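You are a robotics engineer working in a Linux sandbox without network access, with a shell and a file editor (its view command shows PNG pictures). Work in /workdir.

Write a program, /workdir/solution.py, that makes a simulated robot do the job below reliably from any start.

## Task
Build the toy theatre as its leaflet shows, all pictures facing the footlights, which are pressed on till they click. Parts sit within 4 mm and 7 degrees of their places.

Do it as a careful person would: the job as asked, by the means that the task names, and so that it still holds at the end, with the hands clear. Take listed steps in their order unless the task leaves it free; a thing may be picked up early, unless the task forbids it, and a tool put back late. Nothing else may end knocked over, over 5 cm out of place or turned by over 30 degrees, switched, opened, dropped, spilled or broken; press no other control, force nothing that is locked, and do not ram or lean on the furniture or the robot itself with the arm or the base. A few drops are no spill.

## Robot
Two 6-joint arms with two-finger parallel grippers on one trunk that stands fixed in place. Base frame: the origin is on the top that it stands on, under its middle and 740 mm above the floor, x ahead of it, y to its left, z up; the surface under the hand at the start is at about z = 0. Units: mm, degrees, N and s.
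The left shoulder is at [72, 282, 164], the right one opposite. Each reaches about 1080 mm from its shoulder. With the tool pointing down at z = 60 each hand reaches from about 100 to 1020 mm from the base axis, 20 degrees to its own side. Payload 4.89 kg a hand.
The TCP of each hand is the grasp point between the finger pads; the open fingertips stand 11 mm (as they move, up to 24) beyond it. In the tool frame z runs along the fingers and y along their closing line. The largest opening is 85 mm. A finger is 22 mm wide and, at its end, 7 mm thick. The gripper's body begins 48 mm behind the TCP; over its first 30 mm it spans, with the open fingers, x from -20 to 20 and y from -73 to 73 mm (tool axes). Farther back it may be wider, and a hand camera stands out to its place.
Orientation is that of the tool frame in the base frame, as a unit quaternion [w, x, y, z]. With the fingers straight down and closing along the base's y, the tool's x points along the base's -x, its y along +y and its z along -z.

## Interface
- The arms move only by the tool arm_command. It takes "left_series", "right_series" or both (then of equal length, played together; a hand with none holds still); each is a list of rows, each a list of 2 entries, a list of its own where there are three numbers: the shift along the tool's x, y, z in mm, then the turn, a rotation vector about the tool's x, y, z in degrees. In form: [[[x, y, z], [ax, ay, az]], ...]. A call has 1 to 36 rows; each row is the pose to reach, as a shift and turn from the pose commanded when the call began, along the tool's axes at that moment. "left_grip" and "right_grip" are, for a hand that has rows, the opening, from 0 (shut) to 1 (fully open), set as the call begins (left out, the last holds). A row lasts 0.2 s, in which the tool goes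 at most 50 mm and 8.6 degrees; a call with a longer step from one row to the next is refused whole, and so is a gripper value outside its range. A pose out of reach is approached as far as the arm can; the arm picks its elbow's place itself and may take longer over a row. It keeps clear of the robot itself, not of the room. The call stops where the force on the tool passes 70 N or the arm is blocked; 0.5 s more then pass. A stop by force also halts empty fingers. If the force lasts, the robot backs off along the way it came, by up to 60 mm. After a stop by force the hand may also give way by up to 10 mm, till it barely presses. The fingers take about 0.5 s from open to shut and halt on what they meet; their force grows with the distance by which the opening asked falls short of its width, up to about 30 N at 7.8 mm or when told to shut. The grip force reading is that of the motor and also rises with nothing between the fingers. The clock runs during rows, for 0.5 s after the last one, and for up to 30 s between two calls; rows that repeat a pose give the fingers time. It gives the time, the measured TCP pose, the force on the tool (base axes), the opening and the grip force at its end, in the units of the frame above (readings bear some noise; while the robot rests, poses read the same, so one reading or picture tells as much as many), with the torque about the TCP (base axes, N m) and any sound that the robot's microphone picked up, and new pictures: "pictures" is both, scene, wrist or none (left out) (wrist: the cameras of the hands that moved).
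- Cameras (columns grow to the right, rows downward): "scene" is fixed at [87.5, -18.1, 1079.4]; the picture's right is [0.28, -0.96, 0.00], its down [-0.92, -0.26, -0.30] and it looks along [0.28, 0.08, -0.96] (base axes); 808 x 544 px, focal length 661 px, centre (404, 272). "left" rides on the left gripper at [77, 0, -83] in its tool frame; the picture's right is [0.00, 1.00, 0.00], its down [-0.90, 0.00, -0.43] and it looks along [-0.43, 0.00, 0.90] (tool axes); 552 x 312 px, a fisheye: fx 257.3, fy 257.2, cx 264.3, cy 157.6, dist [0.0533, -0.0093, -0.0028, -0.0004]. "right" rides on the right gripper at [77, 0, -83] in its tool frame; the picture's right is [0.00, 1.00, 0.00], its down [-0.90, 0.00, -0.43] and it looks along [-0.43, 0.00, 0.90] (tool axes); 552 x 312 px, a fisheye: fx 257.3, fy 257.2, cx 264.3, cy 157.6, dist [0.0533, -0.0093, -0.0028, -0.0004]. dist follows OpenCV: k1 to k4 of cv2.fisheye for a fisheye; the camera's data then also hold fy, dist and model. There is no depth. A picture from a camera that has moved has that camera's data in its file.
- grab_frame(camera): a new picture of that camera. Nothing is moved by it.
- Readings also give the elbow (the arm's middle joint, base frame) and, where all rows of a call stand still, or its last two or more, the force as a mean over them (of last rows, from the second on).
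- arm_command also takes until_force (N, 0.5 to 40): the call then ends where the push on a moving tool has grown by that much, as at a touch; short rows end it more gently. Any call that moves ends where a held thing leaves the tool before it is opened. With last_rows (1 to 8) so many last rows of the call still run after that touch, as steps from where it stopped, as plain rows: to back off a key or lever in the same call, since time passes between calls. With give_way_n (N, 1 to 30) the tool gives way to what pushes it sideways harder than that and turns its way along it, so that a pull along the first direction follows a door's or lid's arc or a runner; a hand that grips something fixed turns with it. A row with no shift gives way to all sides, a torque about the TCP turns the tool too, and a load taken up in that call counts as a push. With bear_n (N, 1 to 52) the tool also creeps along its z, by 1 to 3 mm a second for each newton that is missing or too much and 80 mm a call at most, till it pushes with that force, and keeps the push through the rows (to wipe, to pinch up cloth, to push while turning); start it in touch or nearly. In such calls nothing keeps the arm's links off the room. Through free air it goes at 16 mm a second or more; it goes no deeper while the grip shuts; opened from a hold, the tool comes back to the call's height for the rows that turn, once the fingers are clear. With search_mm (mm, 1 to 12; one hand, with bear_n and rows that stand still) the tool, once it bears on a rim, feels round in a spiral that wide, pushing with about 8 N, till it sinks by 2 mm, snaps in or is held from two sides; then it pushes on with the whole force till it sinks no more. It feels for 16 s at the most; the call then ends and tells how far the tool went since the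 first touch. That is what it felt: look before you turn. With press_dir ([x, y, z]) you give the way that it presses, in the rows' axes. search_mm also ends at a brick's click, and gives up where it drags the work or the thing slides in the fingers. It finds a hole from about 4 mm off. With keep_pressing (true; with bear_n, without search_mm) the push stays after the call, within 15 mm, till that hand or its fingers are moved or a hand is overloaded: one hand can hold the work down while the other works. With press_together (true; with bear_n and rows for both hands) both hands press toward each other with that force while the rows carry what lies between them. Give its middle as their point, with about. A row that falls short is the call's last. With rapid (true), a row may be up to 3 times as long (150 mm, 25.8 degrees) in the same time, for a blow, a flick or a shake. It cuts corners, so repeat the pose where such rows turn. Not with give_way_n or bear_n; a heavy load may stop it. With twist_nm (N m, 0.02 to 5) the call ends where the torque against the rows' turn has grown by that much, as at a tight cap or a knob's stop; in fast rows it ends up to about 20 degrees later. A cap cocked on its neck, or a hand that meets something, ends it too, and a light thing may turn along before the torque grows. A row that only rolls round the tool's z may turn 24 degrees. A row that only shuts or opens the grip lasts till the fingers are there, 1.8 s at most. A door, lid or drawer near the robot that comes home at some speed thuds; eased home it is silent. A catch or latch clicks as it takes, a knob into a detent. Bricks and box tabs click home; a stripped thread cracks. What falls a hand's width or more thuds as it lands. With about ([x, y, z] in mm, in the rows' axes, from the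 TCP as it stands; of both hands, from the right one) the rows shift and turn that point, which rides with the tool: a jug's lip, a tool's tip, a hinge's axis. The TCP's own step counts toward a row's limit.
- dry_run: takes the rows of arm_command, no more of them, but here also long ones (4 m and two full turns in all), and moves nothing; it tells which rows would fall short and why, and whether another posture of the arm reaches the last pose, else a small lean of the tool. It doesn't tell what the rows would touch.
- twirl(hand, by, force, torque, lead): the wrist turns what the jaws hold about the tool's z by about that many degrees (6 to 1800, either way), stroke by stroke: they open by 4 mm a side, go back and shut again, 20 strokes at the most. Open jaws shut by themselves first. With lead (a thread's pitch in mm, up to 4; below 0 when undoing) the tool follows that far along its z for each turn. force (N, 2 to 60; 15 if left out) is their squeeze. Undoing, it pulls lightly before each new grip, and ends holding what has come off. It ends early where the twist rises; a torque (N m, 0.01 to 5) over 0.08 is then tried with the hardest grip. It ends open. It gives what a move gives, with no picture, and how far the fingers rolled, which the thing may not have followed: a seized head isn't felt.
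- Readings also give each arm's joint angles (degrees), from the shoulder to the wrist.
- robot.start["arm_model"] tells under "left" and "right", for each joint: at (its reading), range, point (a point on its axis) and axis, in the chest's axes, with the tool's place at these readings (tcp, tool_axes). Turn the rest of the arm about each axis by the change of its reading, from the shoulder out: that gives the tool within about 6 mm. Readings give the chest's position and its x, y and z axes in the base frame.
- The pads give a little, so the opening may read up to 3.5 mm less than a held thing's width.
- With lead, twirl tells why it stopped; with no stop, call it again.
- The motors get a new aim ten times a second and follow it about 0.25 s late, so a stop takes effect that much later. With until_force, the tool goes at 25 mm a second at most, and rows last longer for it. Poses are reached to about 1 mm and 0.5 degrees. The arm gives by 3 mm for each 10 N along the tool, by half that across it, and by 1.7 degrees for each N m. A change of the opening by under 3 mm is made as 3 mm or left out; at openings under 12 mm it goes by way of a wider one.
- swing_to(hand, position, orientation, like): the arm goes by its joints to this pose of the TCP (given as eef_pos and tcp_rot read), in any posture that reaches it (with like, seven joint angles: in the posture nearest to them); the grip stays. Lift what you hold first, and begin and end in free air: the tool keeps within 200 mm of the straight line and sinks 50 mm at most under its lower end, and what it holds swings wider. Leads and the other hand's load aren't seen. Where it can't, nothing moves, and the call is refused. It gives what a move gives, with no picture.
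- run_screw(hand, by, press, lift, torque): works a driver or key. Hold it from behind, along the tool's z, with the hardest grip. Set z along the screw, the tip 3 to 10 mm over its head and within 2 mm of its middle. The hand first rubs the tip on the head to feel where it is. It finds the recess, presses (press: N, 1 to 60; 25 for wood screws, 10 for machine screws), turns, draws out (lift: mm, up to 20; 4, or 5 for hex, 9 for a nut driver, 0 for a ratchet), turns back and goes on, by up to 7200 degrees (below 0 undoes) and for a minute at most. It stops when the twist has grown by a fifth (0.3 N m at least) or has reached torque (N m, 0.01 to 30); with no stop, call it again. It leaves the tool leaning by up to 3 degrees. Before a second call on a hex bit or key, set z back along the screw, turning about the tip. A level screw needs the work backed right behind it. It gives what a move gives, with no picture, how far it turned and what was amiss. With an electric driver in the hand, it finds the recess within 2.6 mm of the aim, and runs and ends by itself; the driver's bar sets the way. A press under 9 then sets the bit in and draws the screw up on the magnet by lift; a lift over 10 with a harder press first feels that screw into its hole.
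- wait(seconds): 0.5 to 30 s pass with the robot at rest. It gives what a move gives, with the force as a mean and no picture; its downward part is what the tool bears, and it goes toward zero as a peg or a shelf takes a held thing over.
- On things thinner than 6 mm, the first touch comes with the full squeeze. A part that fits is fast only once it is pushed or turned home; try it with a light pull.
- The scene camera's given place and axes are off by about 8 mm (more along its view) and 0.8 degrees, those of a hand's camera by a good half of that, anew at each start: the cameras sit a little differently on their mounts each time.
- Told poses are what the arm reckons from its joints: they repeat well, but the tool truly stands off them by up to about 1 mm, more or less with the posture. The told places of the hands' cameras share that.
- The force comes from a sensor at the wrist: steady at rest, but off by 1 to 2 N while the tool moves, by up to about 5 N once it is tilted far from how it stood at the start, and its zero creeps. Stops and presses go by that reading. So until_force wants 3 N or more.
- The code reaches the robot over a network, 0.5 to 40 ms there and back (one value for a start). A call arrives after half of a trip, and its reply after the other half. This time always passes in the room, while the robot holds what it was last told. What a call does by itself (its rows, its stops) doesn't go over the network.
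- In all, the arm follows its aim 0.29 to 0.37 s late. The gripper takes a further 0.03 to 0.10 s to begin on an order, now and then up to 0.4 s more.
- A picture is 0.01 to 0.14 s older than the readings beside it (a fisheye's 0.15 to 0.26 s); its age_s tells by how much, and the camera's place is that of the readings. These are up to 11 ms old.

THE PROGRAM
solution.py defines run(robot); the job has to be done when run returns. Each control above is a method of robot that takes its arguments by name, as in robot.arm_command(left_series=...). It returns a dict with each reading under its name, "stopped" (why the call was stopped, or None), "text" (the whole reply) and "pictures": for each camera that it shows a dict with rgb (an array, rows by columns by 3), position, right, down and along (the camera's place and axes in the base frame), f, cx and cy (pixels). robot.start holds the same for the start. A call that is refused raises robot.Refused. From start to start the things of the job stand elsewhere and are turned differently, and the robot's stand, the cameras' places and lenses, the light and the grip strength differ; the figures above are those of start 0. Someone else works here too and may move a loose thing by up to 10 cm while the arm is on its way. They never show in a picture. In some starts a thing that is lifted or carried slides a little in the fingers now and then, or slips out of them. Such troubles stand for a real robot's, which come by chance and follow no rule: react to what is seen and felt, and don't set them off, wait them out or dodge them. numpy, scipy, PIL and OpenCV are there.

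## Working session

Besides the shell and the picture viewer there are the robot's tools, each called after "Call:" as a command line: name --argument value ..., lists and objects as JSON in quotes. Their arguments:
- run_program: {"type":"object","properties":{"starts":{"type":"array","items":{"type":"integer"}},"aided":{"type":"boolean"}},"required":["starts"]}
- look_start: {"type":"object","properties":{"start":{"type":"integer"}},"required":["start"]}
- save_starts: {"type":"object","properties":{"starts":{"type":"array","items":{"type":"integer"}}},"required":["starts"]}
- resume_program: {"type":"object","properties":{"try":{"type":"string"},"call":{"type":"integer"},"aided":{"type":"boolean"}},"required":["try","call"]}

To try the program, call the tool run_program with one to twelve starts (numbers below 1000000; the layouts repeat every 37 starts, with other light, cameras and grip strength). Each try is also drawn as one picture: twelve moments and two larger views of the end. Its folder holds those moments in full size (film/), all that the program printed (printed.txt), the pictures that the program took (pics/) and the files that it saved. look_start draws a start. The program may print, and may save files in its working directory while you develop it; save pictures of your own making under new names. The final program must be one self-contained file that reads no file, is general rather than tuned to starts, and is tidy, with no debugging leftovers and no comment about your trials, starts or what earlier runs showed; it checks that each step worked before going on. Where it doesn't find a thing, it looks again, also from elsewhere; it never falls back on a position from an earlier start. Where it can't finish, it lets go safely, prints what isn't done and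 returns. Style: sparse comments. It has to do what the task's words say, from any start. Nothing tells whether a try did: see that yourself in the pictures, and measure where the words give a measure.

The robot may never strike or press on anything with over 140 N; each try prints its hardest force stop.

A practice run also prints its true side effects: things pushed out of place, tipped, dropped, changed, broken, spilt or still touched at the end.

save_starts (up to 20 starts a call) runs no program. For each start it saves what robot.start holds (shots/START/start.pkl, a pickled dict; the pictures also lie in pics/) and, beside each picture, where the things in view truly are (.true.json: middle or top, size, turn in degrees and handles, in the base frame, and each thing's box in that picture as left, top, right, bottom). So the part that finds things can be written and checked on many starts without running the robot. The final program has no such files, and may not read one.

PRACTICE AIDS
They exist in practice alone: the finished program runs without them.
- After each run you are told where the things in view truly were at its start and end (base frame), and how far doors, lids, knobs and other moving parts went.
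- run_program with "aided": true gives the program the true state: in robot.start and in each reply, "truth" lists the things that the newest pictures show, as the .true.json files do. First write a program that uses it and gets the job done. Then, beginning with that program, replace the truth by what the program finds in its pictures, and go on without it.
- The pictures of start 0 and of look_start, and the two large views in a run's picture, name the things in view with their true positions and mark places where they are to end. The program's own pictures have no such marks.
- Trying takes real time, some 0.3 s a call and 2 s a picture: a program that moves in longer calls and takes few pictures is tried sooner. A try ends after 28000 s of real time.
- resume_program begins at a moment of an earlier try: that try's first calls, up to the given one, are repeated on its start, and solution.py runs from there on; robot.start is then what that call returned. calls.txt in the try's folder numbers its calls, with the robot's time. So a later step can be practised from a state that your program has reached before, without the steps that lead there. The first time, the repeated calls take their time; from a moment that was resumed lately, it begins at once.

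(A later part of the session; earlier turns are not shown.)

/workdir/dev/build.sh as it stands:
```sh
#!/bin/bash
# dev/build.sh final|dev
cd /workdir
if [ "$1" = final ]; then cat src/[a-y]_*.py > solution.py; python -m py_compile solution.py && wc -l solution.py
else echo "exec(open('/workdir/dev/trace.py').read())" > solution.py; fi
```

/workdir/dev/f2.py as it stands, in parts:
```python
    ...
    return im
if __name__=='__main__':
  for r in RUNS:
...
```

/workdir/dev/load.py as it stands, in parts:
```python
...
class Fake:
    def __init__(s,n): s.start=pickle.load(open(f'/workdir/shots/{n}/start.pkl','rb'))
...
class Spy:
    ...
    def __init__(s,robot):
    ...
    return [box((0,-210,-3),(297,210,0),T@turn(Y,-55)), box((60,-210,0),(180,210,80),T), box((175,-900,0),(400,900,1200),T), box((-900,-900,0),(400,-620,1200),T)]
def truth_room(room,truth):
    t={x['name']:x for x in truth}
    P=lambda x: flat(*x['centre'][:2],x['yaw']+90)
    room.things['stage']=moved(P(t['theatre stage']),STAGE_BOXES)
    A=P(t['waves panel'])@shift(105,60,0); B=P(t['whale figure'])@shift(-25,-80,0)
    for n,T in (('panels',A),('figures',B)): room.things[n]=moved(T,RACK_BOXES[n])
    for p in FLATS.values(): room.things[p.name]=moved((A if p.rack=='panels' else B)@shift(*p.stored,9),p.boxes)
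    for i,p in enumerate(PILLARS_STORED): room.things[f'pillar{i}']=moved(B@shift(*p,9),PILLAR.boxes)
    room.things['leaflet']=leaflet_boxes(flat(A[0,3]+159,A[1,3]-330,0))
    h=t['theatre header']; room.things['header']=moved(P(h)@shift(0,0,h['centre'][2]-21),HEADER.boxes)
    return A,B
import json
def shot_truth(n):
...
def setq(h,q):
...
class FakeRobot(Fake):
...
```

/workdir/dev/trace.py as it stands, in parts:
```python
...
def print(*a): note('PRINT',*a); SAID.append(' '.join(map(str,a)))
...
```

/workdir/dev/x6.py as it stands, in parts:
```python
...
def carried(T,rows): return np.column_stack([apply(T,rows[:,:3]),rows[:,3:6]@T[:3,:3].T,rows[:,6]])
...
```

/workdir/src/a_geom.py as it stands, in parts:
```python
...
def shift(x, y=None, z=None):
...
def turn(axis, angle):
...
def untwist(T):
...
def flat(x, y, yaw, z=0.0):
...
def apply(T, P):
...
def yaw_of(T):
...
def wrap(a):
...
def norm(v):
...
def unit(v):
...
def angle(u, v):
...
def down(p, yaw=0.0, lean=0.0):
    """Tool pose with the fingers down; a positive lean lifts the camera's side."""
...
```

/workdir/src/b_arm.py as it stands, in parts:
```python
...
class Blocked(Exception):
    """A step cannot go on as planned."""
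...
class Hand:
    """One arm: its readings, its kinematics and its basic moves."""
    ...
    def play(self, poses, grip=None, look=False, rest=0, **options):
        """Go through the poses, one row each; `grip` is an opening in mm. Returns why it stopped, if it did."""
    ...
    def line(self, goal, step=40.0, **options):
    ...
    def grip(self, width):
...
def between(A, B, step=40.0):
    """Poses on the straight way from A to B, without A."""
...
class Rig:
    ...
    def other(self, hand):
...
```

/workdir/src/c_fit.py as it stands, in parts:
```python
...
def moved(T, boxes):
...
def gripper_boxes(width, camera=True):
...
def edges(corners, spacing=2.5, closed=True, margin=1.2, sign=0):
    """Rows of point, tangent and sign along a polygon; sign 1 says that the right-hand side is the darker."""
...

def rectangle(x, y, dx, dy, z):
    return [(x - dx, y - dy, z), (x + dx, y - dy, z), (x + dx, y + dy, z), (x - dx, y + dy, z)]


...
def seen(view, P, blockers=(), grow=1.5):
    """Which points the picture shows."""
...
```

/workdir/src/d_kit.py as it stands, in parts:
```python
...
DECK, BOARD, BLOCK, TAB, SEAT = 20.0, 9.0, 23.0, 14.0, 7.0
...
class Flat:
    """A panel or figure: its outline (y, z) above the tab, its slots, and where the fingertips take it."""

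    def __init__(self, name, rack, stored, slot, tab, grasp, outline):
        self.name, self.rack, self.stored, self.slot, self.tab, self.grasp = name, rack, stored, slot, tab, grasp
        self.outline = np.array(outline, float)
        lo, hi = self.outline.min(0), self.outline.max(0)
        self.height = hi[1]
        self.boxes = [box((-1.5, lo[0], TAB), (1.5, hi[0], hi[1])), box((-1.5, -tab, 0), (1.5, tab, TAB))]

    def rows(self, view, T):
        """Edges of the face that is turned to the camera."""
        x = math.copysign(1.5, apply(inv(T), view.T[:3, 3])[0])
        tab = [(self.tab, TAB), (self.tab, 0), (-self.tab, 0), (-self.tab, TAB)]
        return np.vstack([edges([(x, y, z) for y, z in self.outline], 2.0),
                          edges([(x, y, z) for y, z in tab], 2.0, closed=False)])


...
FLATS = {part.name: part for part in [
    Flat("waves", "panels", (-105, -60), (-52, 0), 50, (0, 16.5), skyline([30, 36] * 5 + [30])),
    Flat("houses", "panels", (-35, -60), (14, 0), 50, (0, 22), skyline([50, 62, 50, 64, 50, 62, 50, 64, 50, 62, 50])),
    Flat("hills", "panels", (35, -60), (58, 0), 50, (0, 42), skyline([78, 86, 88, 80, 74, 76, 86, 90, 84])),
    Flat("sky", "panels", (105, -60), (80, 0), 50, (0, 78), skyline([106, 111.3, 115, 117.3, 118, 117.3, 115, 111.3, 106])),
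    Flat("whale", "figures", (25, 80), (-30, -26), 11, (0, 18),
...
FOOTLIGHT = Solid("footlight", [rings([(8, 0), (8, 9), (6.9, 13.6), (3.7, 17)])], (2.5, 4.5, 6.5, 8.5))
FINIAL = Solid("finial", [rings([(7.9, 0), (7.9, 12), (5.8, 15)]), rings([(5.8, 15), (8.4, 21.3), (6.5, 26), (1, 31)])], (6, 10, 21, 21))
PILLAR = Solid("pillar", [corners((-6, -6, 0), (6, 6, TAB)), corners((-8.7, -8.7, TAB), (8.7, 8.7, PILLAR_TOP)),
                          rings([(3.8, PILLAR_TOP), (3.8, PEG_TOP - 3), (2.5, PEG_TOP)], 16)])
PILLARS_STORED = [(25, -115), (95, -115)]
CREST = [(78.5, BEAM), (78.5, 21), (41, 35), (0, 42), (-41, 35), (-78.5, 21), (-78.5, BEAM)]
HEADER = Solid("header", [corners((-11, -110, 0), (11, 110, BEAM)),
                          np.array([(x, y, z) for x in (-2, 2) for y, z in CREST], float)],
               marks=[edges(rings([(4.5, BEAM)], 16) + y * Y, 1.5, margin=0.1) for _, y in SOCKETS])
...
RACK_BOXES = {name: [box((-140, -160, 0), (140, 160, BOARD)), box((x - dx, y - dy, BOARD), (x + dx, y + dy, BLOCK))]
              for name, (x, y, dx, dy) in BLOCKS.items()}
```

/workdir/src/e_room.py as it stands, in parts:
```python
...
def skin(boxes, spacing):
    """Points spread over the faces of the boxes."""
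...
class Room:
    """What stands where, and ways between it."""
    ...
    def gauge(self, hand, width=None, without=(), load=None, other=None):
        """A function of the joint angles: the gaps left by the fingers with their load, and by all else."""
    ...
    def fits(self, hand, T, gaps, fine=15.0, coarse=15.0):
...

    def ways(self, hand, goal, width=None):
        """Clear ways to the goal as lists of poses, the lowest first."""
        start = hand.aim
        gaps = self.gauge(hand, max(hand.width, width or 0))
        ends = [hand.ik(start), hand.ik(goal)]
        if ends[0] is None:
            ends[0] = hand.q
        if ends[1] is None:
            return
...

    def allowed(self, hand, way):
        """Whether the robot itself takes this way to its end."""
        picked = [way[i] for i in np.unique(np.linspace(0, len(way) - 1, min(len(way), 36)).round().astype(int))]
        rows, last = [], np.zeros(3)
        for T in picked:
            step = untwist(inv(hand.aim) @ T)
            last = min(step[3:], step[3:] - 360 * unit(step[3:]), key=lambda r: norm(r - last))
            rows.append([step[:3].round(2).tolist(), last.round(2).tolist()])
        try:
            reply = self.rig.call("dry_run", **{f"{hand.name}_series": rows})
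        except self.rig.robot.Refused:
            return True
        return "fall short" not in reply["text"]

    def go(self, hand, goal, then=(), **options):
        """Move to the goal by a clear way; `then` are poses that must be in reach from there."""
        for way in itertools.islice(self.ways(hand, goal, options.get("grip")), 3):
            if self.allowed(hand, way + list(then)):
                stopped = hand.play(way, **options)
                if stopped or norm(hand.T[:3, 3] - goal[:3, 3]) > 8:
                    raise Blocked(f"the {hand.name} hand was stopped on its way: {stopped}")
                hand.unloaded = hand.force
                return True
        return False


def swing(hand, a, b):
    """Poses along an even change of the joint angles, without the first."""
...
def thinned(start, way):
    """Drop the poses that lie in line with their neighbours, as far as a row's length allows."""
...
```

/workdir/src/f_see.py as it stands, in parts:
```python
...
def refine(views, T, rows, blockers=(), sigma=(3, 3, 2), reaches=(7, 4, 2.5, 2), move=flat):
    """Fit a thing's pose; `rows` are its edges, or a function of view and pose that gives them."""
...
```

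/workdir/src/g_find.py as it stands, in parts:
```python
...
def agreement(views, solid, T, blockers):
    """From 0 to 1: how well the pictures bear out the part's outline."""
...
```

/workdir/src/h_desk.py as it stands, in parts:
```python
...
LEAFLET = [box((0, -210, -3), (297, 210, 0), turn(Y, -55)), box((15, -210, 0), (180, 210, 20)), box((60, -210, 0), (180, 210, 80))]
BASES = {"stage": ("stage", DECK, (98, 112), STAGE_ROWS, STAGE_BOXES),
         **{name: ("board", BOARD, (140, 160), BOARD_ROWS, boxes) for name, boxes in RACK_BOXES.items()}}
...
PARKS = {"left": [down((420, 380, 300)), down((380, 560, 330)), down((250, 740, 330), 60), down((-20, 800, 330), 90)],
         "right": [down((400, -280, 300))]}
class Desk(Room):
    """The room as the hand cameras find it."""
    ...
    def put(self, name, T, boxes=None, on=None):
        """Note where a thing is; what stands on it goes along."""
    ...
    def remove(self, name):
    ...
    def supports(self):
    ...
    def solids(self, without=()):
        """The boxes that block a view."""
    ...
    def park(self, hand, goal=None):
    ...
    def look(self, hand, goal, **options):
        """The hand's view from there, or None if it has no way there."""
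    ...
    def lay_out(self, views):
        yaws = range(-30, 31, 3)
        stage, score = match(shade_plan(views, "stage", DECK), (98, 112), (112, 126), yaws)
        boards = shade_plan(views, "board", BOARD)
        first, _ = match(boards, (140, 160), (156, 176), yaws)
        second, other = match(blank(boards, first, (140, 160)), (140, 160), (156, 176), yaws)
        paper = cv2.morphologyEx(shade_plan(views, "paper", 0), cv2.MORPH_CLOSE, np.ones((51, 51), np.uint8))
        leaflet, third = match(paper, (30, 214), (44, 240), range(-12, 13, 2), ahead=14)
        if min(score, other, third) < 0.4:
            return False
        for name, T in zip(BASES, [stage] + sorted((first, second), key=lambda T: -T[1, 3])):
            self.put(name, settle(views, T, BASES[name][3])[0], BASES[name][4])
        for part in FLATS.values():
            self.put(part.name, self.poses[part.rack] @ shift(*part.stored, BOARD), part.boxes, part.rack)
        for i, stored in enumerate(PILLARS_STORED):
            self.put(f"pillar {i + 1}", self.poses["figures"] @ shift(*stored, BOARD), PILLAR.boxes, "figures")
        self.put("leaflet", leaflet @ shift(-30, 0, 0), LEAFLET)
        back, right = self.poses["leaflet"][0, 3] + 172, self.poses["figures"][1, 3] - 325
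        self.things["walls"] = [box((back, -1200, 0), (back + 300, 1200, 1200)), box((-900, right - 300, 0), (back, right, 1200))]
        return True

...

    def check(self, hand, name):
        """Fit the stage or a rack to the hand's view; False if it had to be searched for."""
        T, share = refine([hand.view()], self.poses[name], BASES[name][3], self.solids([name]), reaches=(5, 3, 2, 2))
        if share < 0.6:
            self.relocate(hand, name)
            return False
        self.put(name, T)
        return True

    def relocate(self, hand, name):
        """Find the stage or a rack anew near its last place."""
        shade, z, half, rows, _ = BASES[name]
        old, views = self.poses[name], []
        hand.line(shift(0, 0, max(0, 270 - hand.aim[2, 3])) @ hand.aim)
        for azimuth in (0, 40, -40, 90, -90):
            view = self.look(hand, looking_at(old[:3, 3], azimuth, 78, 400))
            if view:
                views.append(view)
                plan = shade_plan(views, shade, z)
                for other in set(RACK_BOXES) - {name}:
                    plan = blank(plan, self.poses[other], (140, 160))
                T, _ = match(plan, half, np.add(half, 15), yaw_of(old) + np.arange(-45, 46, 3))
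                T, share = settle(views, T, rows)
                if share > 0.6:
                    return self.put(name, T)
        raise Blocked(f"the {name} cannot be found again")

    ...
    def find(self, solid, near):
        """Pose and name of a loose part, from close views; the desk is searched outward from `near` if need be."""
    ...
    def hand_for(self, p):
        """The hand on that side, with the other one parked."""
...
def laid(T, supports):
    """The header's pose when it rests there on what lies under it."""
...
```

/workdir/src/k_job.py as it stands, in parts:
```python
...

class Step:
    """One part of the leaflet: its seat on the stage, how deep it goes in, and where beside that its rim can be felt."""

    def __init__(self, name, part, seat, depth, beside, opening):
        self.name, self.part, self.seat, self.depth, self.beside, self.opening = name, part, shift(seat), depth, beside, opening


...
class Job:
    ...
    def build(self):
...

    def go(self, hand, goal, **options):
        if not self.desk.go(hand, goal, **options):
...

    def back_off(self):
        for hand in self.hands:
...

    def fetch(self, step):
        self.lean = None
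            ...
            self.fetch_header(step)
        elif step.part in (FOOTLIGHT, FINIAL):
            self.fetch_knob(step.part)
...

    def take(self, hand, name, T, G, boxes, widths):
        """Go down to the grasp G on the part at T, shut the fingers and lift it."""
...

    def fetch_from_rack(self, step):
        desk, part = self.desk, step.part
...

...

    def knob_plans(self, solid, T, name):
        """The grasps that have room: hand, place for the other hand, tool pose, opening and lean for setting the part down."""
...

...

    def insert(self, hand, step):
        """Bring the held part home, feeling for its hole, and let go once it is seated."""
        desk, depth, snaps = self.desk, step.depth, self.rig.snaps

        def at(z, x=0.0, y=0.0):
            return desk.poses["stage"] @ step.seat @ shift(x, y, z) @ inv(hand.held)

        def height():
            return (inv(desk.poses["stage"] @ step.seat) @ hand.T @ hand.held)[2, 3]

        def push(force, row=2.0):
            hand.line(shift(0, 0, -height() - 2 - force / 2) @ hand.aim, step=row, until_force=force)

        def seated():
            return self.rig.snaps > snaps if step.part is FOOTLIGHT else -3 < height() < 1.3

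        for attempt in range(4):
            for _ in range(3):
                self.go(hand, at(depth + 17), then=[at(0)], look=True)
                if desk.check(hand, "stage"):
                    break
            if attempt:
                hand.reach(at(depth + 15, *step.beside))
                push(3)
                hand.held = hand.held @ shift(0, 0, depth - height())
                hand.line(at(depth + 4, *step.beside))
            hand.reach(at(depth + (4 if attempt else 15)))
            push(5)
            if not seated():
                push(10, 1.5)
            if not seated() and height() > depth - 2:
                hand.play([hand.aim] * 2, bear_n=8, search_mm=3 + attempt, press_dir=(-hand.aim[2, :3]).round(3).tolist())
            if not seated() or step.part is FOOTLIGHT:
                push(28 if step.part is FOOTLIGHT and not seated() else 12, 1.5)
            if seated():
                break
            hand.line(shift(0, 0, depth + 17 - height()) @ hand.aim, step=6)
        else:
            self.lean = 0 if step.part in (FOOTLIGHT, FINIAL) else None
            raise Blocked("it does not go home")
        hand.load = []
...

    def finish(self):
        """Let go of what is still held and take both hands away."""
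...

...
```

View /workdir/tmp/a.png

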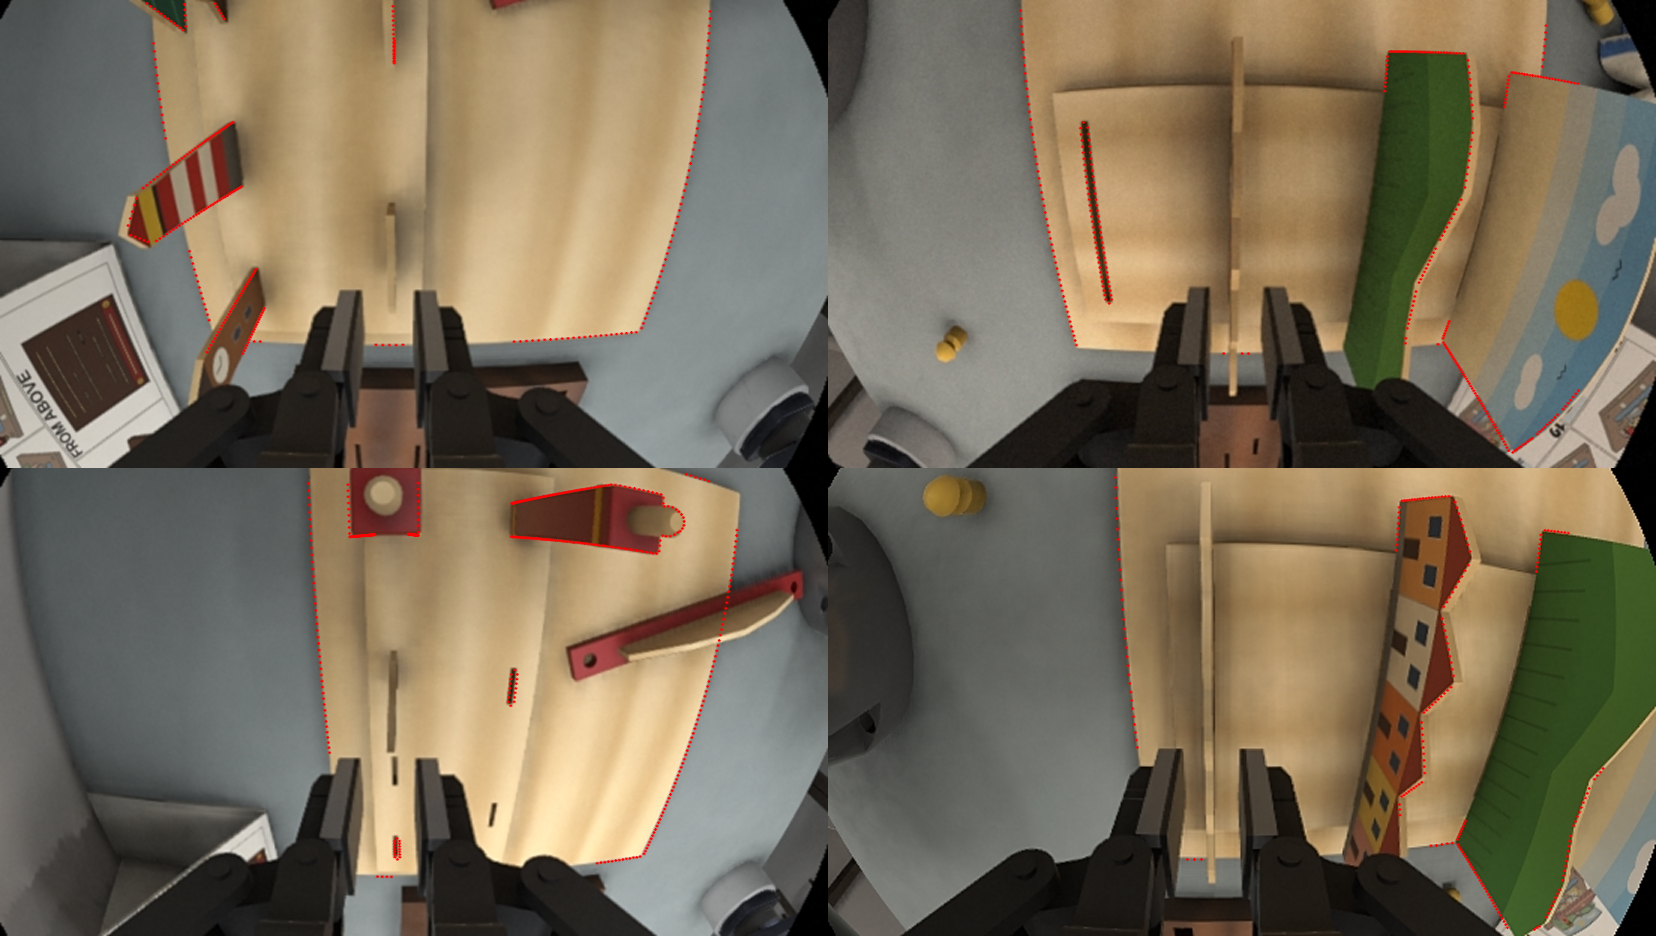

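```bash
cd /workdir; awk '/SNAP waves/{f=1} f{print; n++} n>10{exit}' runs/014_start18/calls.log | cut -c1-420; echo; awk '/SNAP header/{f=1} f{print; n++} n>40{exit}' runs/014_start36/calls.log | sed 's/_series//' | cut -c1-190 | grep -v "^# refine"
```

```text
# SNAP waves at call 108
DRY left hand would fall short: row 13, 14, 15, 16, 17 (row 13: the arm would meet the robot's body; short by 44.0 mm and 0.0 degrees; no clear posture reaches the last pose from here; it does with the tool turned by [11.0, 11.0, 0.0] degrees about the base axes)
DRY left hand would fall short: row 15, 16, 17, 18, 19 (row 15: the arm would meet the robot's body; short by 35.0 mm and 0.0 degrees; no clear posture reaches the last pose from here; it does with the tool turned by [11.0, 11.0, 0.0] degrees about the base axes)
DRY left hand would fall short: row 17, 18, 19, 20, 21 (row 17: the arm would meet the robot's body; short by 30.0 mm and 0.0 degrees; no clear posture reaches the last pose from here; it does with the tool turned by [11.0, 11.0, 0.0] degrees about the base axes)
# NOWAY left T(191.2,329.3,89.0|y90.0 t180)
# PRINT waves: the left hand finds no clear way
# > back_off
109 t313.3 arm_ {'left_series': '3r [-0.1, 0.1, -45.0, 0.0, 0.0, 0.0]', 'until_force': 20} -> [134.1, 55.6, 127.1] w25.9 F[0.2, 0.2, -0.5] M[-0.05, 0.04, 0.02] head pan, tilt: [10.5, 63.5]
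DRY left hand would fall short: row 10, 11, 12, 13, 14 (row 10: the arm would meet the robot's body; short by 19.0 mm and 0.0 degrees; no clear posture reaches the last pose from here; it does with the tool turned by [11.0, 11.0, 0.0] degrees about the base axes)
DRY left hand would fall short: row 12, 13, 14, 15, 16 (row 12: the arm would meet the robot's body; short by 44.0 mm and 0.0 degrees; no clear posture reaches the last pose from here; it does with the tool turned by [11.0, 11.0, 0.0] degrees about the base axes)
DRY left hand would fall short: row 14, 15, 16, 17, 18 (row 14: the arm would meet the robot's body; short by 35.0 mm and 0.0 degrees; no clear posture reaches the last pose from here; it does with the tool turned by [11.0, 11.0, 0.0] degrees about the base axes)

# SNAP header at call 218
219 t528.8 arm_ {'right': '14r [188.7, -74.9, 36.0, -14.9, -15.5, -85.6]', 'pictures': 'wrist'} -> [346.3, -157.0, 151.0] w32.0 F[0.0, 1.7, -0.8] M[-0.25, 0.05, 0.02] 
220 t531.1 arm_ {'right': '8r [-23.1, 59.1, 8.1, 15.0, -0.0, 42.4]', 'pictures': 'wrist'} -> [318.2, -213.8, 151.5] w32.0 F[0.2, 1.9, -1.4] M[-0.21, 0.09, 0.04] 
# fit_header 2v T(263.0,-151.0,0.0|y176.0 t0) => [T(259.5,-153.0,8.6|y177.1 t0) 0.79]
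# painted_side 2v => 1.00
# find header => [T(259.5,-153.0,8.6|y177.1 t0) loose header 18]
# NOWAY right T(259.3,-153.0,98.6|y-92.9 t180)
# NOWAY right T(259.3,-153.0,98.6|y87.1 t180)
# NOWAY right T(259.5,-148.0,100.4|y-93.0 t168)
# NOWAY right T(259.5,-148.0,100.4|y87.0 t168)
221 t539.4 arm_ {'right': '15r [-69.6, -2.6, 77.7, -1.5, 41.4, 44.9]', 'right_grip': 0.21176470588235294, 'pictures': 'wrist'} -> [260.3, -142.9, 101.7] w18.0 F[-0.6, 1.4, 1.0] M[-0.13, -0.1
# > take right loose header 18 T(259.5,-152.8,8.6|y177.2 t0) T(259.8,-143.0,46.3|y-93.0 t156)
222 t540.3 arm_ {'right': '1r [-0.2, 0.1, -0.1, 0.1, 0.0, -0.0]'} -> [260.3, -142.9, 101.6] w18.0 F[-0.7, 1.3, 0.9] M[-0.12, -0.11, -0.04] 
223 t543.4 arm_ {'right': '12r [-22.4, 0.3, 50.3, 0.0, 0.0, 0.0]', 'until_force': 8} -> [259.8, -143.3, 46.5] w18.0 F[0.2, 1.3, 0.8] M[-0.14, 0.0, -0.11] 
224 t544.3 arm_ {'right': '1r [-0.0, 0.0, 0.0, -0.0, 0.0, 0.0]'} -> [259.8, -143.3, 46.4] w18.0 F[0.2, 1.5, 1.0] M[-0.15, 0.0, -0.1] 
225 t546.2 arm_ {'right': '4r [0.0, 0.0, 0.0, 0.0, 0.0, 0.0]', 'right_grip': 0.0} -> [259.8, -143.3, 46.4] w4.1 F[0.4, 1.3, 1.1] M[-0.13, 0.0, -0.09] 
226 t547.7 arm_ {'right': '4r [14.6, -0.2, -32.9, 0.0, 0.0, 0.0]'} -> [259.8, -143.7, 82.2] w4.1 F[0.4, 0.9, 0.5] M[-0.08, 0.03, -0.12] 
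# > insert right header
# NOWAY right T(273.5,120.7,197.8|y89.6 t156)
# PRINT header: the right hand finds no clear way
# > back_off
227 t556.3 arm_ {'right': '3r [18.3, -0.3, -41.1, 0.0, 0.0, 0.0]', 'until_force': 20} -> [259.9, -143.4, 127.0] w4.1 F[0.8, 0.4, 0.3] M[-0.02, 0.08, -0.15] 
#    err [-11.7, -283.1, -35.8, -0.6, -0.0, 177.8]
# > insert right header
# NOWAY right T(273.5,120.7,197.8|y89.6 t156)
# PRINT header: the right hand finds no clear way
# > back_off
228 t565.1 arm_ {'right': '3r [18.3, -0.3, -41.1, 0.0, 0.0, 0.0]', 'until_force': 20} -> [259.9, -143.4, 172.1] w4.1 F[0.1, 1.2, 0.7] M[-0.13, -0.02, -0.11] 
#    err [-11.7, -283.1, 9.3, -0.6, 0.0, 177.7]
# > insert right header
# NOWAY right T(273.5,120.7,197.8|y89.6 t156)
# PRINT header: the right hand finds no clear way
# > back_off
229 t573.2 arm_ {'right': '3r [18.3, -0.3, -41.1, 0.0, 0.0, 0.0]', 'until_force': 20} -> [259.7, -143.4, 217.0] w4.1 F[-0.1, 1.5, -0.2] M[-0.21, -0.05, -0.09] 
#    err [-11.9, -283.1, 54.2, -0.6, 0.0, 177.7]
# > insert right header
# NOWAY right T(273.5,120.7,197.8|y89.6 t156)
# PRINT header: the right hand finds no clear way
# > back_off
230 t581.3 arm_ {'right': '3r [18.3, -0.3, -41.1, 0.0, 0.0, 0.0]', 'until_force': 20} -> [260.1, -143.2, 262.2] w4.1 F[0.3, 1.4, -0.3] M[-0.2, 0.01, -0.11] 
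```

```bash
cd /workdir; cat > dev/x7.py <<'E'
exec(open('/workdir/dev/load.py').read())
rows=[]
for n in range(37):
    t={x['name']:x for x in shot_truth(n)}
    f=lambda k:(f"{t[k]['centre'][0]:.0f},{t[k]['centre'][1]:.0f},{t[k]['yaw']+90:.0f}" if k in t else '-')
    rows.append(f"{n}: S {f('theatre stage')} W {f('waves panel')} B {f('sailing boat figure')}")
for i in range(0,37,2): print('   |   '.join(rows[i:i+2]))
E
python dev/x7.py
```

```text
0: S 336,134,0 W 291,379,0 B 417,-189,1   |   1: S 314,40,3 W 291,279,0 B 390,-295,3
2: S 355,-6,-2 W 291,229,0 B 394,-341,4   |   3: S 358,44,-4 W 291,279,0 B 403,-293,2
4: S 349,118,1 W 291,379,0 B 421,-191,0   |   5: S 286,-16,0 W 241,229,0 B 345,-342,-5
6: S 314,41,-6 W 291,279,0 B 407,-294,-3   |   7: S 326,35,1 W 291,279,0 B 400,-279,0
8: S 349,39,1 W 291,279,0 B 412,-285,-3   |   9: S 316,-4,-3 W 291,229,0 B 389,-346,-4
10: S 358,34,-1 W 291,279,0 B 394,-291,5   |   11: S 330,35,1 W 291,279,0 B 393,-299,-8
12: S 343,35,6 W 291,279,0 B 414,-284,0   |   13: S 348,38,1 W 291,279,0 B 404,-288,1
14: S 321,17,0 W 291,279,0 B 393,-300,-2   |   15: S 336,134,0 W 291,379,0 B 381,-182,-2
16: S 336,34,0 W 291,279,0 B 405,-281,-1   |   17: S 361,35,1 W 291,279,0 B 391,-286,-3
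18: S 216,88,-4 W 191,329,0 B 302,-232,1   |   19: S 338,44,-2 W 291,279,0 B 392,-288,-4
20: S 328,46,3 W 291,279,0 B 396,-295,-8   |   21: S 336,134,0 W 291,379,0 B 406,-189,1
22: S 336,34,0 W 291,279,0 B 396,-289,8   |   23: S 320,48,-1 W 291,279,0 B 394,-280,3
24: S 333,28,7 W 291,279,0 B 413,-294,-1   |   25: S 323,37,-4 W 291,279,0 B 396,-285,0
26: S 345,28,0 W 291,279,0 B 379,-292,1   |   27: S 289,36,1 W 241,279,0 B 337,-292,6
28: S 242,-13,0 W 191,229,0 B 316,-341,1   |   29: S 291,134,-9 W 238,375,0 B 353,-199,1
30: S 318,41,0 W 291,279,0 B 412,-285,1   |   31: S 351,37,-8 W 291,279,0 B 394,-300,-1
32: S 322,24,-1 W 291,279,0 B 401,-299,4   |   33: S 336,34,0 W 291,279,0 B 418,-278,0
34: S 336,33,2 W 291,279,0 B 404,-299,-5   |   35: S 331,-12,0 W 291,229,0 B 407,-339,-4
36: S 352,129,0 W 291,379,0 B 383,-197,-2
```

```bash
cd /workdir
python - <<'E'
import re
p='src/e_room.py'; s=open(p).read()
a=s.index('    def ways(self'); b=s.index('    def allowed(self')
s=s[:a]+'''    def ways(self, hand, goal, width=None, floor=0.0):
        """Clear ways to the goal as lists of poses, the lowest first; they cross over at the height `floor` or more."""
        ends, gaps = (hand.aim, goal), self.gauge(hand, max(hand.width, width or 0))
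        if not self.fits(hand, goal, gaps, -1, 0):
            return
        least = [np.minimum(gaps(hand.q if q is None else q), 14.0) - 1.5 for q in map(hand.ik, ends)]

        def clear(way):
            for T in way[4::5] + [T for i, T in enumerate(way) if i % 5 != 4]:
                need = np.full(2, 12.5)
                for end, low in zip(ends, least):
                    if norm((T - end)[:2, 3]) < 12 or norm((T - end)[:3, 3]) < 50:
                        need = np.minimum(need, low)
                if not self.fits(hand, T, gaps, *need):
                    return False
            return True

        def aside(T, up, out):
            return shift(up * Z + out * unit((T[:3, 3] - hand.base) * (1, 1, 0))) @ T

        @functools.cache
        def leave(end, z, out):
            way = between(ends[end], aside(ends[end], z - ends[end][2, 3], out), 22)
            return clear(way) and [ends[end]] + way

        if norm((goal - ends[0])[:2, 3]) > 30:
            floor = max(floor, 45 + skin(hand.load, 500)[:, 2].max() if hand.load else self.travel)
        floor = max(floor, min(T[2, 3] for T in ends))
        levels = [{max(z, floor, T[2, 3]) for z in (0, 100, 130, 160, 200, 240, 290, 340)} for T in ends]
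        options = sorted(itertools.product(levels[0], (0, 60), levels[1], (0, 60)),
                         key=lambda o: o[0] + o[2] + abs(o[0] - o[2]) / 2 + 4 * (o[1] + o[3]))
        side = math.copysign(1, hand.base[1])
        vias = (lambda T: T, lambda T: aside(T, 60, 120), lambda T: down((380, 230 * side, 300)), lambda T: down((430, 400 * side, 300)))
        for via, option in itertools.product(vias, options):
            out, back = leave(0, *option[:2]), leave(1, *option[2:])
            if out and back:
                a, b = hand.ik(out[-1]), hand.ik(back[-1])
                middle = hand.ik(via(hand.fk((a + b) / 2)))
                if middle is None or not clear([hand.fk(q) for q in (middle, (a + middle) / 2, (middle + b) / 2)]):
                    continue
                across = swing(hand, a, middle) + swing(hand, middle, b)
                if clear(across):
                    yield thinned(ends[0], out[1:] + across + back[-2::-1])

'''+s[b:]
s=s.replace('''    def go(self, hand, goal, then=(), **options):''','''    def go(self, hand, goal, then=(), floor=0.0, **options):''').replace('''self.ways(hand, goal, options.get("grip"))''','''self.ways(hand, goal, options.get("grip"), floor)''')
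open(p,'w').write(s)

p='src/c_fit.py'; s=open(p).read()
s=s.replace('''def rectangle(''','''def carried(T, rows):
    return np.column_stack([apply(T, rows[:, :3]), rows[:, 3:6] @ T[:3, :3].T, rows[:, 6]])


def rectangle(''')
open(p,'w').write(s)

p='src/d_kit.py'; s=open(p).read()
s=s.replace('''PILLARS_STORED = [(25, -115), (95, -115)]
''','''STORED = {**{name: (part, part.rack, part.stored) for name, part in FLATS.items()},
          "pillar 1": (PILLAR, "figures", (25, -115)), "pillar 2": (PILLAR, "figures", (95, -115))}
''')
s=s.replace('''    def __init__(self, name, rack, stored, slot, tab, grasp, outline):''','''    def __init__(self, name, rack, stored, slot, tab, grasp, outline):''')
for a in ('16.5','22','42','78','18','25','54','62','58'): s=s.replace(f', (0, {a}),',f', {a},',1)
s=s.replace("and where the fingertips take it","and the height at which the fingertips take it")
open(p,'w').write(s)

p='src/h_desk.py'; s=open(p).read()
a=s.index('        for part in FLATS.values():\n            self.put(part.name'); b=s.index('        self.put("leaflet"')
s=s[:a]+'''        for name, (part, rack, place) in STORED.items():
            self.put(name, self.poses[rack] @ shift(*place, BOARD), part.boxes, rack)
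'''+s[b:]
a=s.index('    def check(self'); b=s.index('    def relocate(self')
s=s[:a]+'''    def marks(self, view, rack):
        """The edges of a rack's parts and empty slots that the view shows, in the rack's axes."""
        out = [np.zeros((0, 7))]
        for name, (part, home, place) in STORED.items():
            if self.under.get(name) == rack:
                rows, blockers = carried(shift(*place, BOARD), part.rows(view, self.poses[name])), self.solids([name])
            elif home == rack:
                half = (6.3, 6.3) if part is PILLAR else (1.8, part.tab + 0.5)
                rows, blockers = edges(rectangle(*place, *half, BLOCK), 2.0, sign=-1), self.solids([rack])
            else:
                continue
            out.append(rows[seen(view, apply(self.poses[rack], rows[:, :3]), blockers)])
        return np.vstack(out)

    def check(self, hand, name):
        """Fit the stage or a rack to the hand's view; False if it had to be searched for."""
        view, T, rows = hand.view(), self.poses[name], BASES[name][3]
        groups = [rows[seen(view, apply(T, rows[:, :3]), self.solids([name]))]]
        if name in RACK_BOXES:
            groups.append(self.marks(view, name))
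        T, _ = refine([view], T, np.vstack(groups), reaches=(5, 3, 2, 2))
        if any(refine([view], T, rows, sigma=(0.5, 0.5, 0.2), reaches=(2,))[1] < least for rows, least in zip(groups, (0.6, 0.4))):
            self.relocate(hand, name)
            return False
        self.put(name, T)
        return True

    def approach(self, hand, name, hover, target, **options):
        """Come down to `hover` over the stage or a rack, checking its place from above first. Poses are in its axes."""
        top = max(skin(self.things[thing], 500)[:, 2].max() for thing in self.under if name in (thing, self.under[thing]))
        reach = -apply(hover, skin(hand.load + gripper_boxes(hand.width), 500))[:, 2].min()
        high = shift(0, 0, max(0, top + reach + 8)) @ hover
        for _ in range(4):
            T = self.poses[name]
            off = (inv(T) @ hand.T - hover)[:3, 3]
            if norm(off[:2]) > 12 or off[2] > 10:
                if not self.go(hand, T @ high, then=[T @ target], floor=high[2, 3], look=True, **options):
                    return False
                if not self.check(hand, name):
                    continue
                if high[2, 3] < hover[2, 3] + 10:
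                    return True
                hand.line(self.poses[name] @ high)
            if hand.line(self.poses[name] @ hover, step=5, until_force=10, look=True):
                raise Blocked("the hand meets something on its way")
            if self.check(hand, name):
                return True
        raise Blocked(f"the {name} does not stay put")

'''+s[b:]
open(p,'w').write(s)

p='src/k_job.py'; s=open(p).read()
a=s.index('    def fetch_from_rack(self'); b=s.index('    def knob_plans(self')
s=s[:a]+'''    def blade_grasps(self, hand, step, name, spots):
        """Grasps at these spots (y, z) of the part, in its axes, that have room where it is and at its seat."""
        desk = self.desk
        gaps = desk.gauge(hand, step.opening + 2, [name])
        yaws = (-90, 90) if hand is self.rig.left else (90, -90)
        for (y, z), lean, yaw in itertools.product(spots, (0, 12, -12, 24, -24), yaws):
            G = down((0, y, z + abs(lean) / 5), yaw, lean) @ shift(0, 0, -24)
            if all(desk.fits(hand, T @ G, gaps, 0.5, 4) for T in (desk.poses[name], desk.poses["stage"] @ step.seat)):
                yield G

    def fetch_from_rack(self, step):
        desk, (part, rack, place) = self.desk, STORED[step.name]
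        if step.name not in desk.poses:
            raise Blocked("it is no longer in its rack")
        z, widths = (80, (15, 21)) if part is PILLAR else (part.grasp, (1.5, 5))
        for hand in self.hands[::1 if rack == "panels" else -1]:
            desk.park(self.rig.other(hand))
            for G in self.blade_grasps(hand, step, step.name, [(0, z)]):
                target = shift(*place, BOARD) @ G
                if desk.approach(hand, rack, shift(0, 0, part.height - z + 20) @ target, target, grip=step.opening + 2):
                    T = desk.poses[step.name]
                    return self.take(hand, step.name, T, T @ G, part.boxes, widths)
        raise Blocked("no hand can take it from its rack")

    def fetch_header(self, step):
        desk = self.desk
        T, name = desk.find(HEADER, self.near)
        self.near, first = T[:3, 3], desk.hand_for(T[:3, 3])
        for hand in (first, self.rig.other(first)):
            desk.park(self.rig.other(hand))
            for G in self.blade_grasps(hand, step, name, [(0, 11), (25, 11), (-25, 11)]):
                view = desk.look(hand, shift(0, 0, 55) @ T @ G, then=[T @ G], grip=step.opening + 2)
                if view:
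                    T, share = refine([view], T, HEADER.rows, desk.solids(), (2, 2, 1), (4, 2.5, 2))
                    if share < 0.45:
                        raise Blocked("it is not where it was")
                    return self.take(hand, name, T, T @ G, HEADER.boxes, (2.5, 6.5))
        raise Blocked("no hand can take it where it lies")

'''+s[b:]
a=s.index('    def insert(self'); b=s.index('    def finish(self')
s=s[:a]+'''    def insert(self, hand, step):
        """Bring the held part home, feeling for its hole, and let go once it is seated."""
        desk, depth, snaps, knob = self.desk, step.depth, self.rig.snaps, step.part in KNOBS

        def at(z, x=0.0, y=0.0):
            return step.seat @ shift(x, y, z) @ inv(hand.held)

        def height():
            return (inv(desk.poses["stage"] @ step.seat) @ hand.T @ hand.held)[2, 3]

        def push(force):
            hand.line(shift(0, 0, -height() - 2 - force / 2) @ hand.aim, step=2, until_force=force)

        def bear(offsets, **options):
            hand.play([shift(p) @ hand.aim for p in offsets], press_dir=(-hand.aim[2, :3]).round(3).tolist(), **options)

        def seated():
            return self.rig.snaps > snaps if step.part is FOOTLIGHT else -4 < height() < 1.3

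        for attempt, offset in enumerate([(0, 0)] * 3 if knob else PROBES):
            if not desk.approach(hand, "stage", at(depth + 17), at(0)):
                raise Blocked(f"the {hand.name} hand finds no clear way")
            if attempt:
                # A touch on the rim tells how far the part has slid; a firm one also sets it straight in the fingers.
                hand.reach(desk.poses["stage"] @ at(depth + 15, *step.beside))
                push(3 if knob else 16)
                hand.held = hand.held @ shift(0, 0, depth - height())
                hand.line(desk.poses["stage"] @ at(depth + 4, *step.beside))
            hand.reach(desk.poses["stage"] @ at(depth + (4 if attempt else 15), *offset))
            push(4)
            before = depth + 20
            while depth - 4 < height() < before - 0.7 and not seated():
                before = height()
                bear(WIGGLE, bear_n=4)
                push(5)
            if height() > depth - 2 and not isinstance(step.part, Flat):
                bear(np.zeros((2, 3)), bear_n=8, search_mm=min(3 + attempt, 6))
            for force in (10, 28, 12) if step.part is FOOTLIGHT else (10,):
                if height() < depth - 1.5 and (force == 12 or not seated()):
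                    push(force)
            if seated():
                break
            hand.line(shift(0, 0, depth + 17 - height()) @ hand.aim, step=6)
        else:
            self.lean = 0 if knob else None
            raise Blocked("it does not go home")
        hand.load = []
        hand.grip(step.opening)
        T = desk.poses["stage"] @ step.seat
        hand.line(shift(0, 0, T[2, 3] + step.part.height + 45 - hand.aim[2, 3]) @ hand.aim, step=15, look=True)
        desk.confirm(hand, step.part, step.seat)
        desk.put(step.name, desk.poses["stage"] @ step.seat, step.part.boxes, "stage")

'''+s[b:]
s=s.replace('''

class Step:''','''PROBES = [(0, 0), (0, 0), (0, 2.5), (0, -2.5), (1.8, 0), (-1.8, 0), (0, 5), (0, -5)]
WIGGLE = [r * turn(Z, 60 * k)[:3, 0] for k, r in enumerate(np.r_[np.linspace(0.8, 2, 12), np.linspace(2, 0, 6)])]
KNOBS = (FOOTLIGHT, FINIAL)


class Step:''',1)
s=s.replace('elif step.part in (FOOTLIGHT, FINIAL):','elif step.part in KNOBS:')
a=s.index('    def go(self, hand'); b=s.index('    def back_off(self')
s=s[:a]+s[b:]
open(p,'w').write(s)

p='src/h_desk.py'; s=open(p).read()
s=s.replace('''    def relocate(self''','''    def confirm(self, hand, part, seat):
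        return agreement([hand.view()], part, self.poses["stage"] @ seat, self.solids())

    def relocate(self''',1)
open(p,'w').write(s)
E
grep -n "Flat(\"" src/d_kit.py | cut -c1-110; grep -n PILLARS_STORED -r dev/load.py src
```

```text
35:    Flat("waves", "panels", (-105, -60), (-52, 0), 50, 16.5, skyline([30, 36] * 5 + [30])),
36:    Flat("houses", "panels", (-35, -60), (14, 0), 50, 22, skyline([50, 62, 50, 64, 50, 62, 50, 64, 50, 62, 
37:    Flat("hills", "panels", (35, -60), (58, 0), 50, 42, skyline([78, 86, 88, 80, 74, 76, 86, 90, 84])),
38:    Flat("sky", "panels", (105, -60), (80, 0), 50, 78, skyline([106, 111.3, 115, 117.3, 118, 117.3, 115, 11
39:    Flat("whale", "figures", (25, 80), (-30, -26), 11, 18,
41:    Flat("boat", "figures", (25, -20), (-30, 40), 11, 25, [(-14, 14), (14, 14), (25, 38), (0, 70), (-25, 38
42:    Flat("lighthouse", "figures", (95, 40), (-8, -64), 11, 54, [(-15, 14), (15, 14), (8, 88), (0, 98), (-8,
43:    Flat("clock tower", "figures", (95, 110), (36, 5), 11, 62, [(-12, 14), (12, 14), (12, 84), (0, 102), (-
44:    Flat("fir tree", "figures", (95, -30), (36, 60), 11, 58,
dev/load.py:58:    for i,p in enumerate(PILLARS_STORED): room.things[f'pillar{i}']=moved(B@shift(*p,9),PILLAR.boxes)
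```

```bash
cd /workdir; python - <<'E'
p='src/h_desk.py'; s=open(p).read()
s=s.replace('''            off = (inv(T) @ hand.T - hover)[:3, 3]
            if norm(off[:2]) > 12 or off[2] > 10:''','''            if norm(untwist(inv(T @ hover) @ hand.T)) > 12:''')
open(p,'w').write(s)
p='dev/load.py'; s=open(p).read()
a=s.index('def truth_room'); b=s.index('import json')
s=s[:a]+'''def truth_desk(n):
    job=Job(FakeRobot(n)); d=job.desk; t={x['name']:x for x in shot_truth(n)}
    P=lambda x: flat(*x['centre'][:2],x['yaw']+90)
    A=P(t['waves panel'])@shift(105,60,0); B=P(t['sailing boat figure'])@shift(-25,20,0)
    for name,T in zip(BASES,(P(t['theatre stage']),A,B)): d.put(name,T,BASES[name][4])
    for name,(part,rack,place) in STORED.items(): d.put(name,d.poses[rack]@shift(*place,9),part.boxes,rack)
    d.put('leaflet',flat(A[0,3]+159,A[1,3]-330,0),LEAFLET); back,right=A[0,3]+331,B[1,3]-325
    d.things["walls"]=[box((back,-1200,0),(back+300,1200,1200)),box((-900,right-300,0),(back,right,1200))]; d.travel=150.
    if 'theatre header' in t: d.put('loose header',laid(P(t['theatre header']),d.supports()),HEADER.boxes)
    for h in job.hands: setq(h,h.ik(PARKS[h.name][0]))
    return job
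'''+s[b:]
open(p,'w').write(s)
E
cat > dev/plan.py <<'E'
exec(open('/workdir/dev/load.py').read())
import time,multiprocessing as mp
def play(self,poses,grip=None,**k):
    q=self.ik(poses[-1])
    if q is None: raise Blocked('IK')
    setq(self,q)
    if grip is not None: self.rig.last[self.name+'_width']=grip
Hand.play=play; Hand.view=lambda s:1; Desk.check=lambda *a:True; Room.allowed=lambda *a:True
def take(self,hand,name,T,G,boxes,widths):
    hand.play([G],grip=sum(widths)/2); hand.held=inv(G)@T; hand.load=moved(hand.held,boxes)+moved(inv(G)@shift(0,0,-10)@T,boxes); self.desk.remove(name); hand.line(shift(0,0,36)@hand.aim)
Job.take=take
def one(n):
    t0=time.time(); job=truth_desk(n); d=job.desk; out=[]; L,R=job.hands
    for step in job.todo:
        try:
            if step.part in KNOBS:
                ok=[]
                for h in (R,L):
                    d.park(job.rig.other(h)); setq(h,h.ik(PARKS[h.name][0])); h.rig.last[h.name+'_width']=16
                    for yaw in (-90,90,0,180) if h is L else (90,-90,0,180):
                        h.held=inv(down((0,0,25.7),yaw)); h.load=moved(h.held,step.part.boxes); at=lambda z: step.seat@shift(0,0,z)@inv(h.held)
                        if d.fits(h,d.poses['stage']@at(0),d.gauge(h,26,load=[]),.5,4) and d.approach(h,'stage',at(step.depth+17),at(0)): ok.append(f'{h.name[0]}{yaw}'); break
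                    h.load=[]; setq(h,h.ik(PARKS[h.name][0]))
                if ok!=['r90','l-90']: out.append(step.name+':'+','.join(ok))
            else:
                if step.part is HEADER:
                    if 'loose header' not in d.poses: out.append('nohdr'); continue
                    T=d.poses['loose header']
                    for flip in (180,0):
                        d.put('loose header',T@turn(Z,flip),HEADER.boxes); d.find=lambda *a:(d.poses['loose header'],'loose header')
                        globals()['refine']=lambda v,T,*a,**k:(T,1)
                        for h in job.hands: h.load=[]; setq(h,h.ik(PARKS[h.name][0]))
                        try: job.fetch_header(step)
                        except Blocked as e: out.append(f'hdr{flip} {e}'); continue
                        h=L if L.load else R; at=lambda z: step.seat@shift(0,0,z)@inv(h.held)
                        if not d.approach(h,'stage',at(step.depth+17),at(0)): out.append(f'hdr{flip} noway')
                else:
                    job.fetch_from_rack(step); h=L if L.load else R; at=lambda z: step.seat@shift(0,0,z)@inv(h.held)
                    lean=angle(h.T[:3,2],-Z); yaw=round(wrap(yaw_of(inv(h.held))+180)); own=STORED[step.name][1]=='panels'
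                    if lean>1 or (h is L)!=own or yaw!=(-90 if own else 90): out.append(f'{step.name}:{h.name[0]}{yaw}/{lean:.0f}')
                    if not d.approach(h,'stage',at(step.depth+17),at(0)): out.append(step.name+' NOWAY')
                h.play([d.poses['stage']@step.seat@shift(0,0,step.part.height+45-inv(h.held)[2,3])@inv(h.held)],grip=step.opening); h.load=[]
        except Blocked as e: out.append(f'{step.name}: {e}')
        for h in job.hands: h.load=[]
        d.remove('loose header') if step.part is HEADER else 0
        d.put(step.name,d.poses['stage']@step.seat,step.part.boxes,'stage')
    return f'{n} ({time.time()-t0:.0f}s) '+' | '.join(out)
if __name__=='__main__':
    with mp.Pool(8) as p:
        for l in p.imap(one,[int(a) for a in sys.argv[1:]] or range(37)): print(l)
E
nproc; OMP_NUM_THREADS=1 timeout 560 python dev/plan.py
```

```text
2
0 (28s) boat:r-90/0 | sky:l90/12 | hdr180 noway | hdr0 noway
1 (24s) whale:r-90/12 | boat:r-90/0 | lighthouse:r-90/12 | clock tower:r-90/12
2 (26s) boat:r-90/24 | lighthouse:r90/12 | clock tower:r-90/0 | sky:l-90/12
3 (24s) whale:r90/12 | boat:r-90/24 | lighthouse:r90/12 | sky:l-90/12
4 (21s) whale:r-90/0 | boat:r-90/0 | lighthouse:r-90/0 | fir tree:r-90/0 | sky:l-90/12 | hdr180 no hand can take it where it lies | hdr0 no hand can take it where it lies
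5 (24s) whale:r-90/0 | sky:l90/0
6 (22s) whale:r-90/0 | boat:r90/12 | fir tree: no hand can take it from its rack
7 (22s) lighthouse:r90/12
8 (22s) whale:r90/12 | boat:r-90/0
9 (26s) boat:r-90/0 | clock tower:r-90/12
10 (23s) whale:l-90/24 | lighthouse:r-90/12 | clock tower:r-90/0 | sky:l90/12
11 (26s) boat:r-90/0 | lighthouse:l90/12 | sky:l90/12
12 (22s) whale:l-90/24 | boat:r-90/0 | clock tower:r90/12 | fir tree:r90/12 | sky:l90/0
13 (22s) boat:r-90/0 | lighthouse:r-90/0 | sky:l-90/12
14 (23s) whale:r-90/0 | fir tree:r-90/12 | sky:l90/0
15 (28s) boat:r-90/0 | sky:l90/12 | hdr180 noway | hdr0 noway
16 (23s) 
17 (22s) lighthouse:r-90/0 | sky:l-90/12
18 (28s) waves:l-90/24 | boat:l90/12 | fir tree:r90/12 | sky:l90/0 | pillar 1: no hand can take it from its rack | pillar 2 NOWAY | finial 1:l-90
19 (27s) boat:r-90/0 | lighthouse:r90/12 | fir tree:r-90/0
20 (24s) whale:r-90/0 | boat:r-90/0 | lighthouse:r-90/12 | clock tower:l90/12 | fir tree:r90/12 | sky:l90/0
21 (28s) boat:r-90/0 | sky:l90/12
22 (24s) 
23 (27s) boat:r-90/0 | lighthouse:r90/12 | fir tree:r90/12
24 (26s) boat:r-90/0 | fir tree:r-90/12 | sky:l90/0 | hdr180 noway | hdr0 noway
25 (26s) whale:l-90/24 | sky:l90/24
26 (28s) boat:r-90/0 | sky:l90/0
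27 (28s) whale:r-90/0 | lighthouse:r-90/12 | clock tower:r-90/0
28 (29s) boat:r-90/0 | lighthouse:r90/12
29 (33s) waves:l-90/24 | whale:r-90/0 | lighthouse:r-90/24 | fir tree:r-90/12 | sky:l90/12 | pillar 1: no hand can take it from its rack
30 (27s) clock tower:r90/12 | fir tree:r90/12
31 (28s) boat:r-90/12 | lighthouse:r-90/0
32 (22s) whale:r-90/0 | boat:r-90/0 | lighthouse:r90/12 | fir tree:r90/12
33 (20s) 
34 (17s) boat:r-90/0 | lighthouse:r-90/0 | clock tower:r-90/0 | fir tree:r90/12 | sky:l90/12
35 (16s) whale:r90/12 | boat:r-90/0 | sky:l90/0
36 (15s) fir tree:r90/12
```

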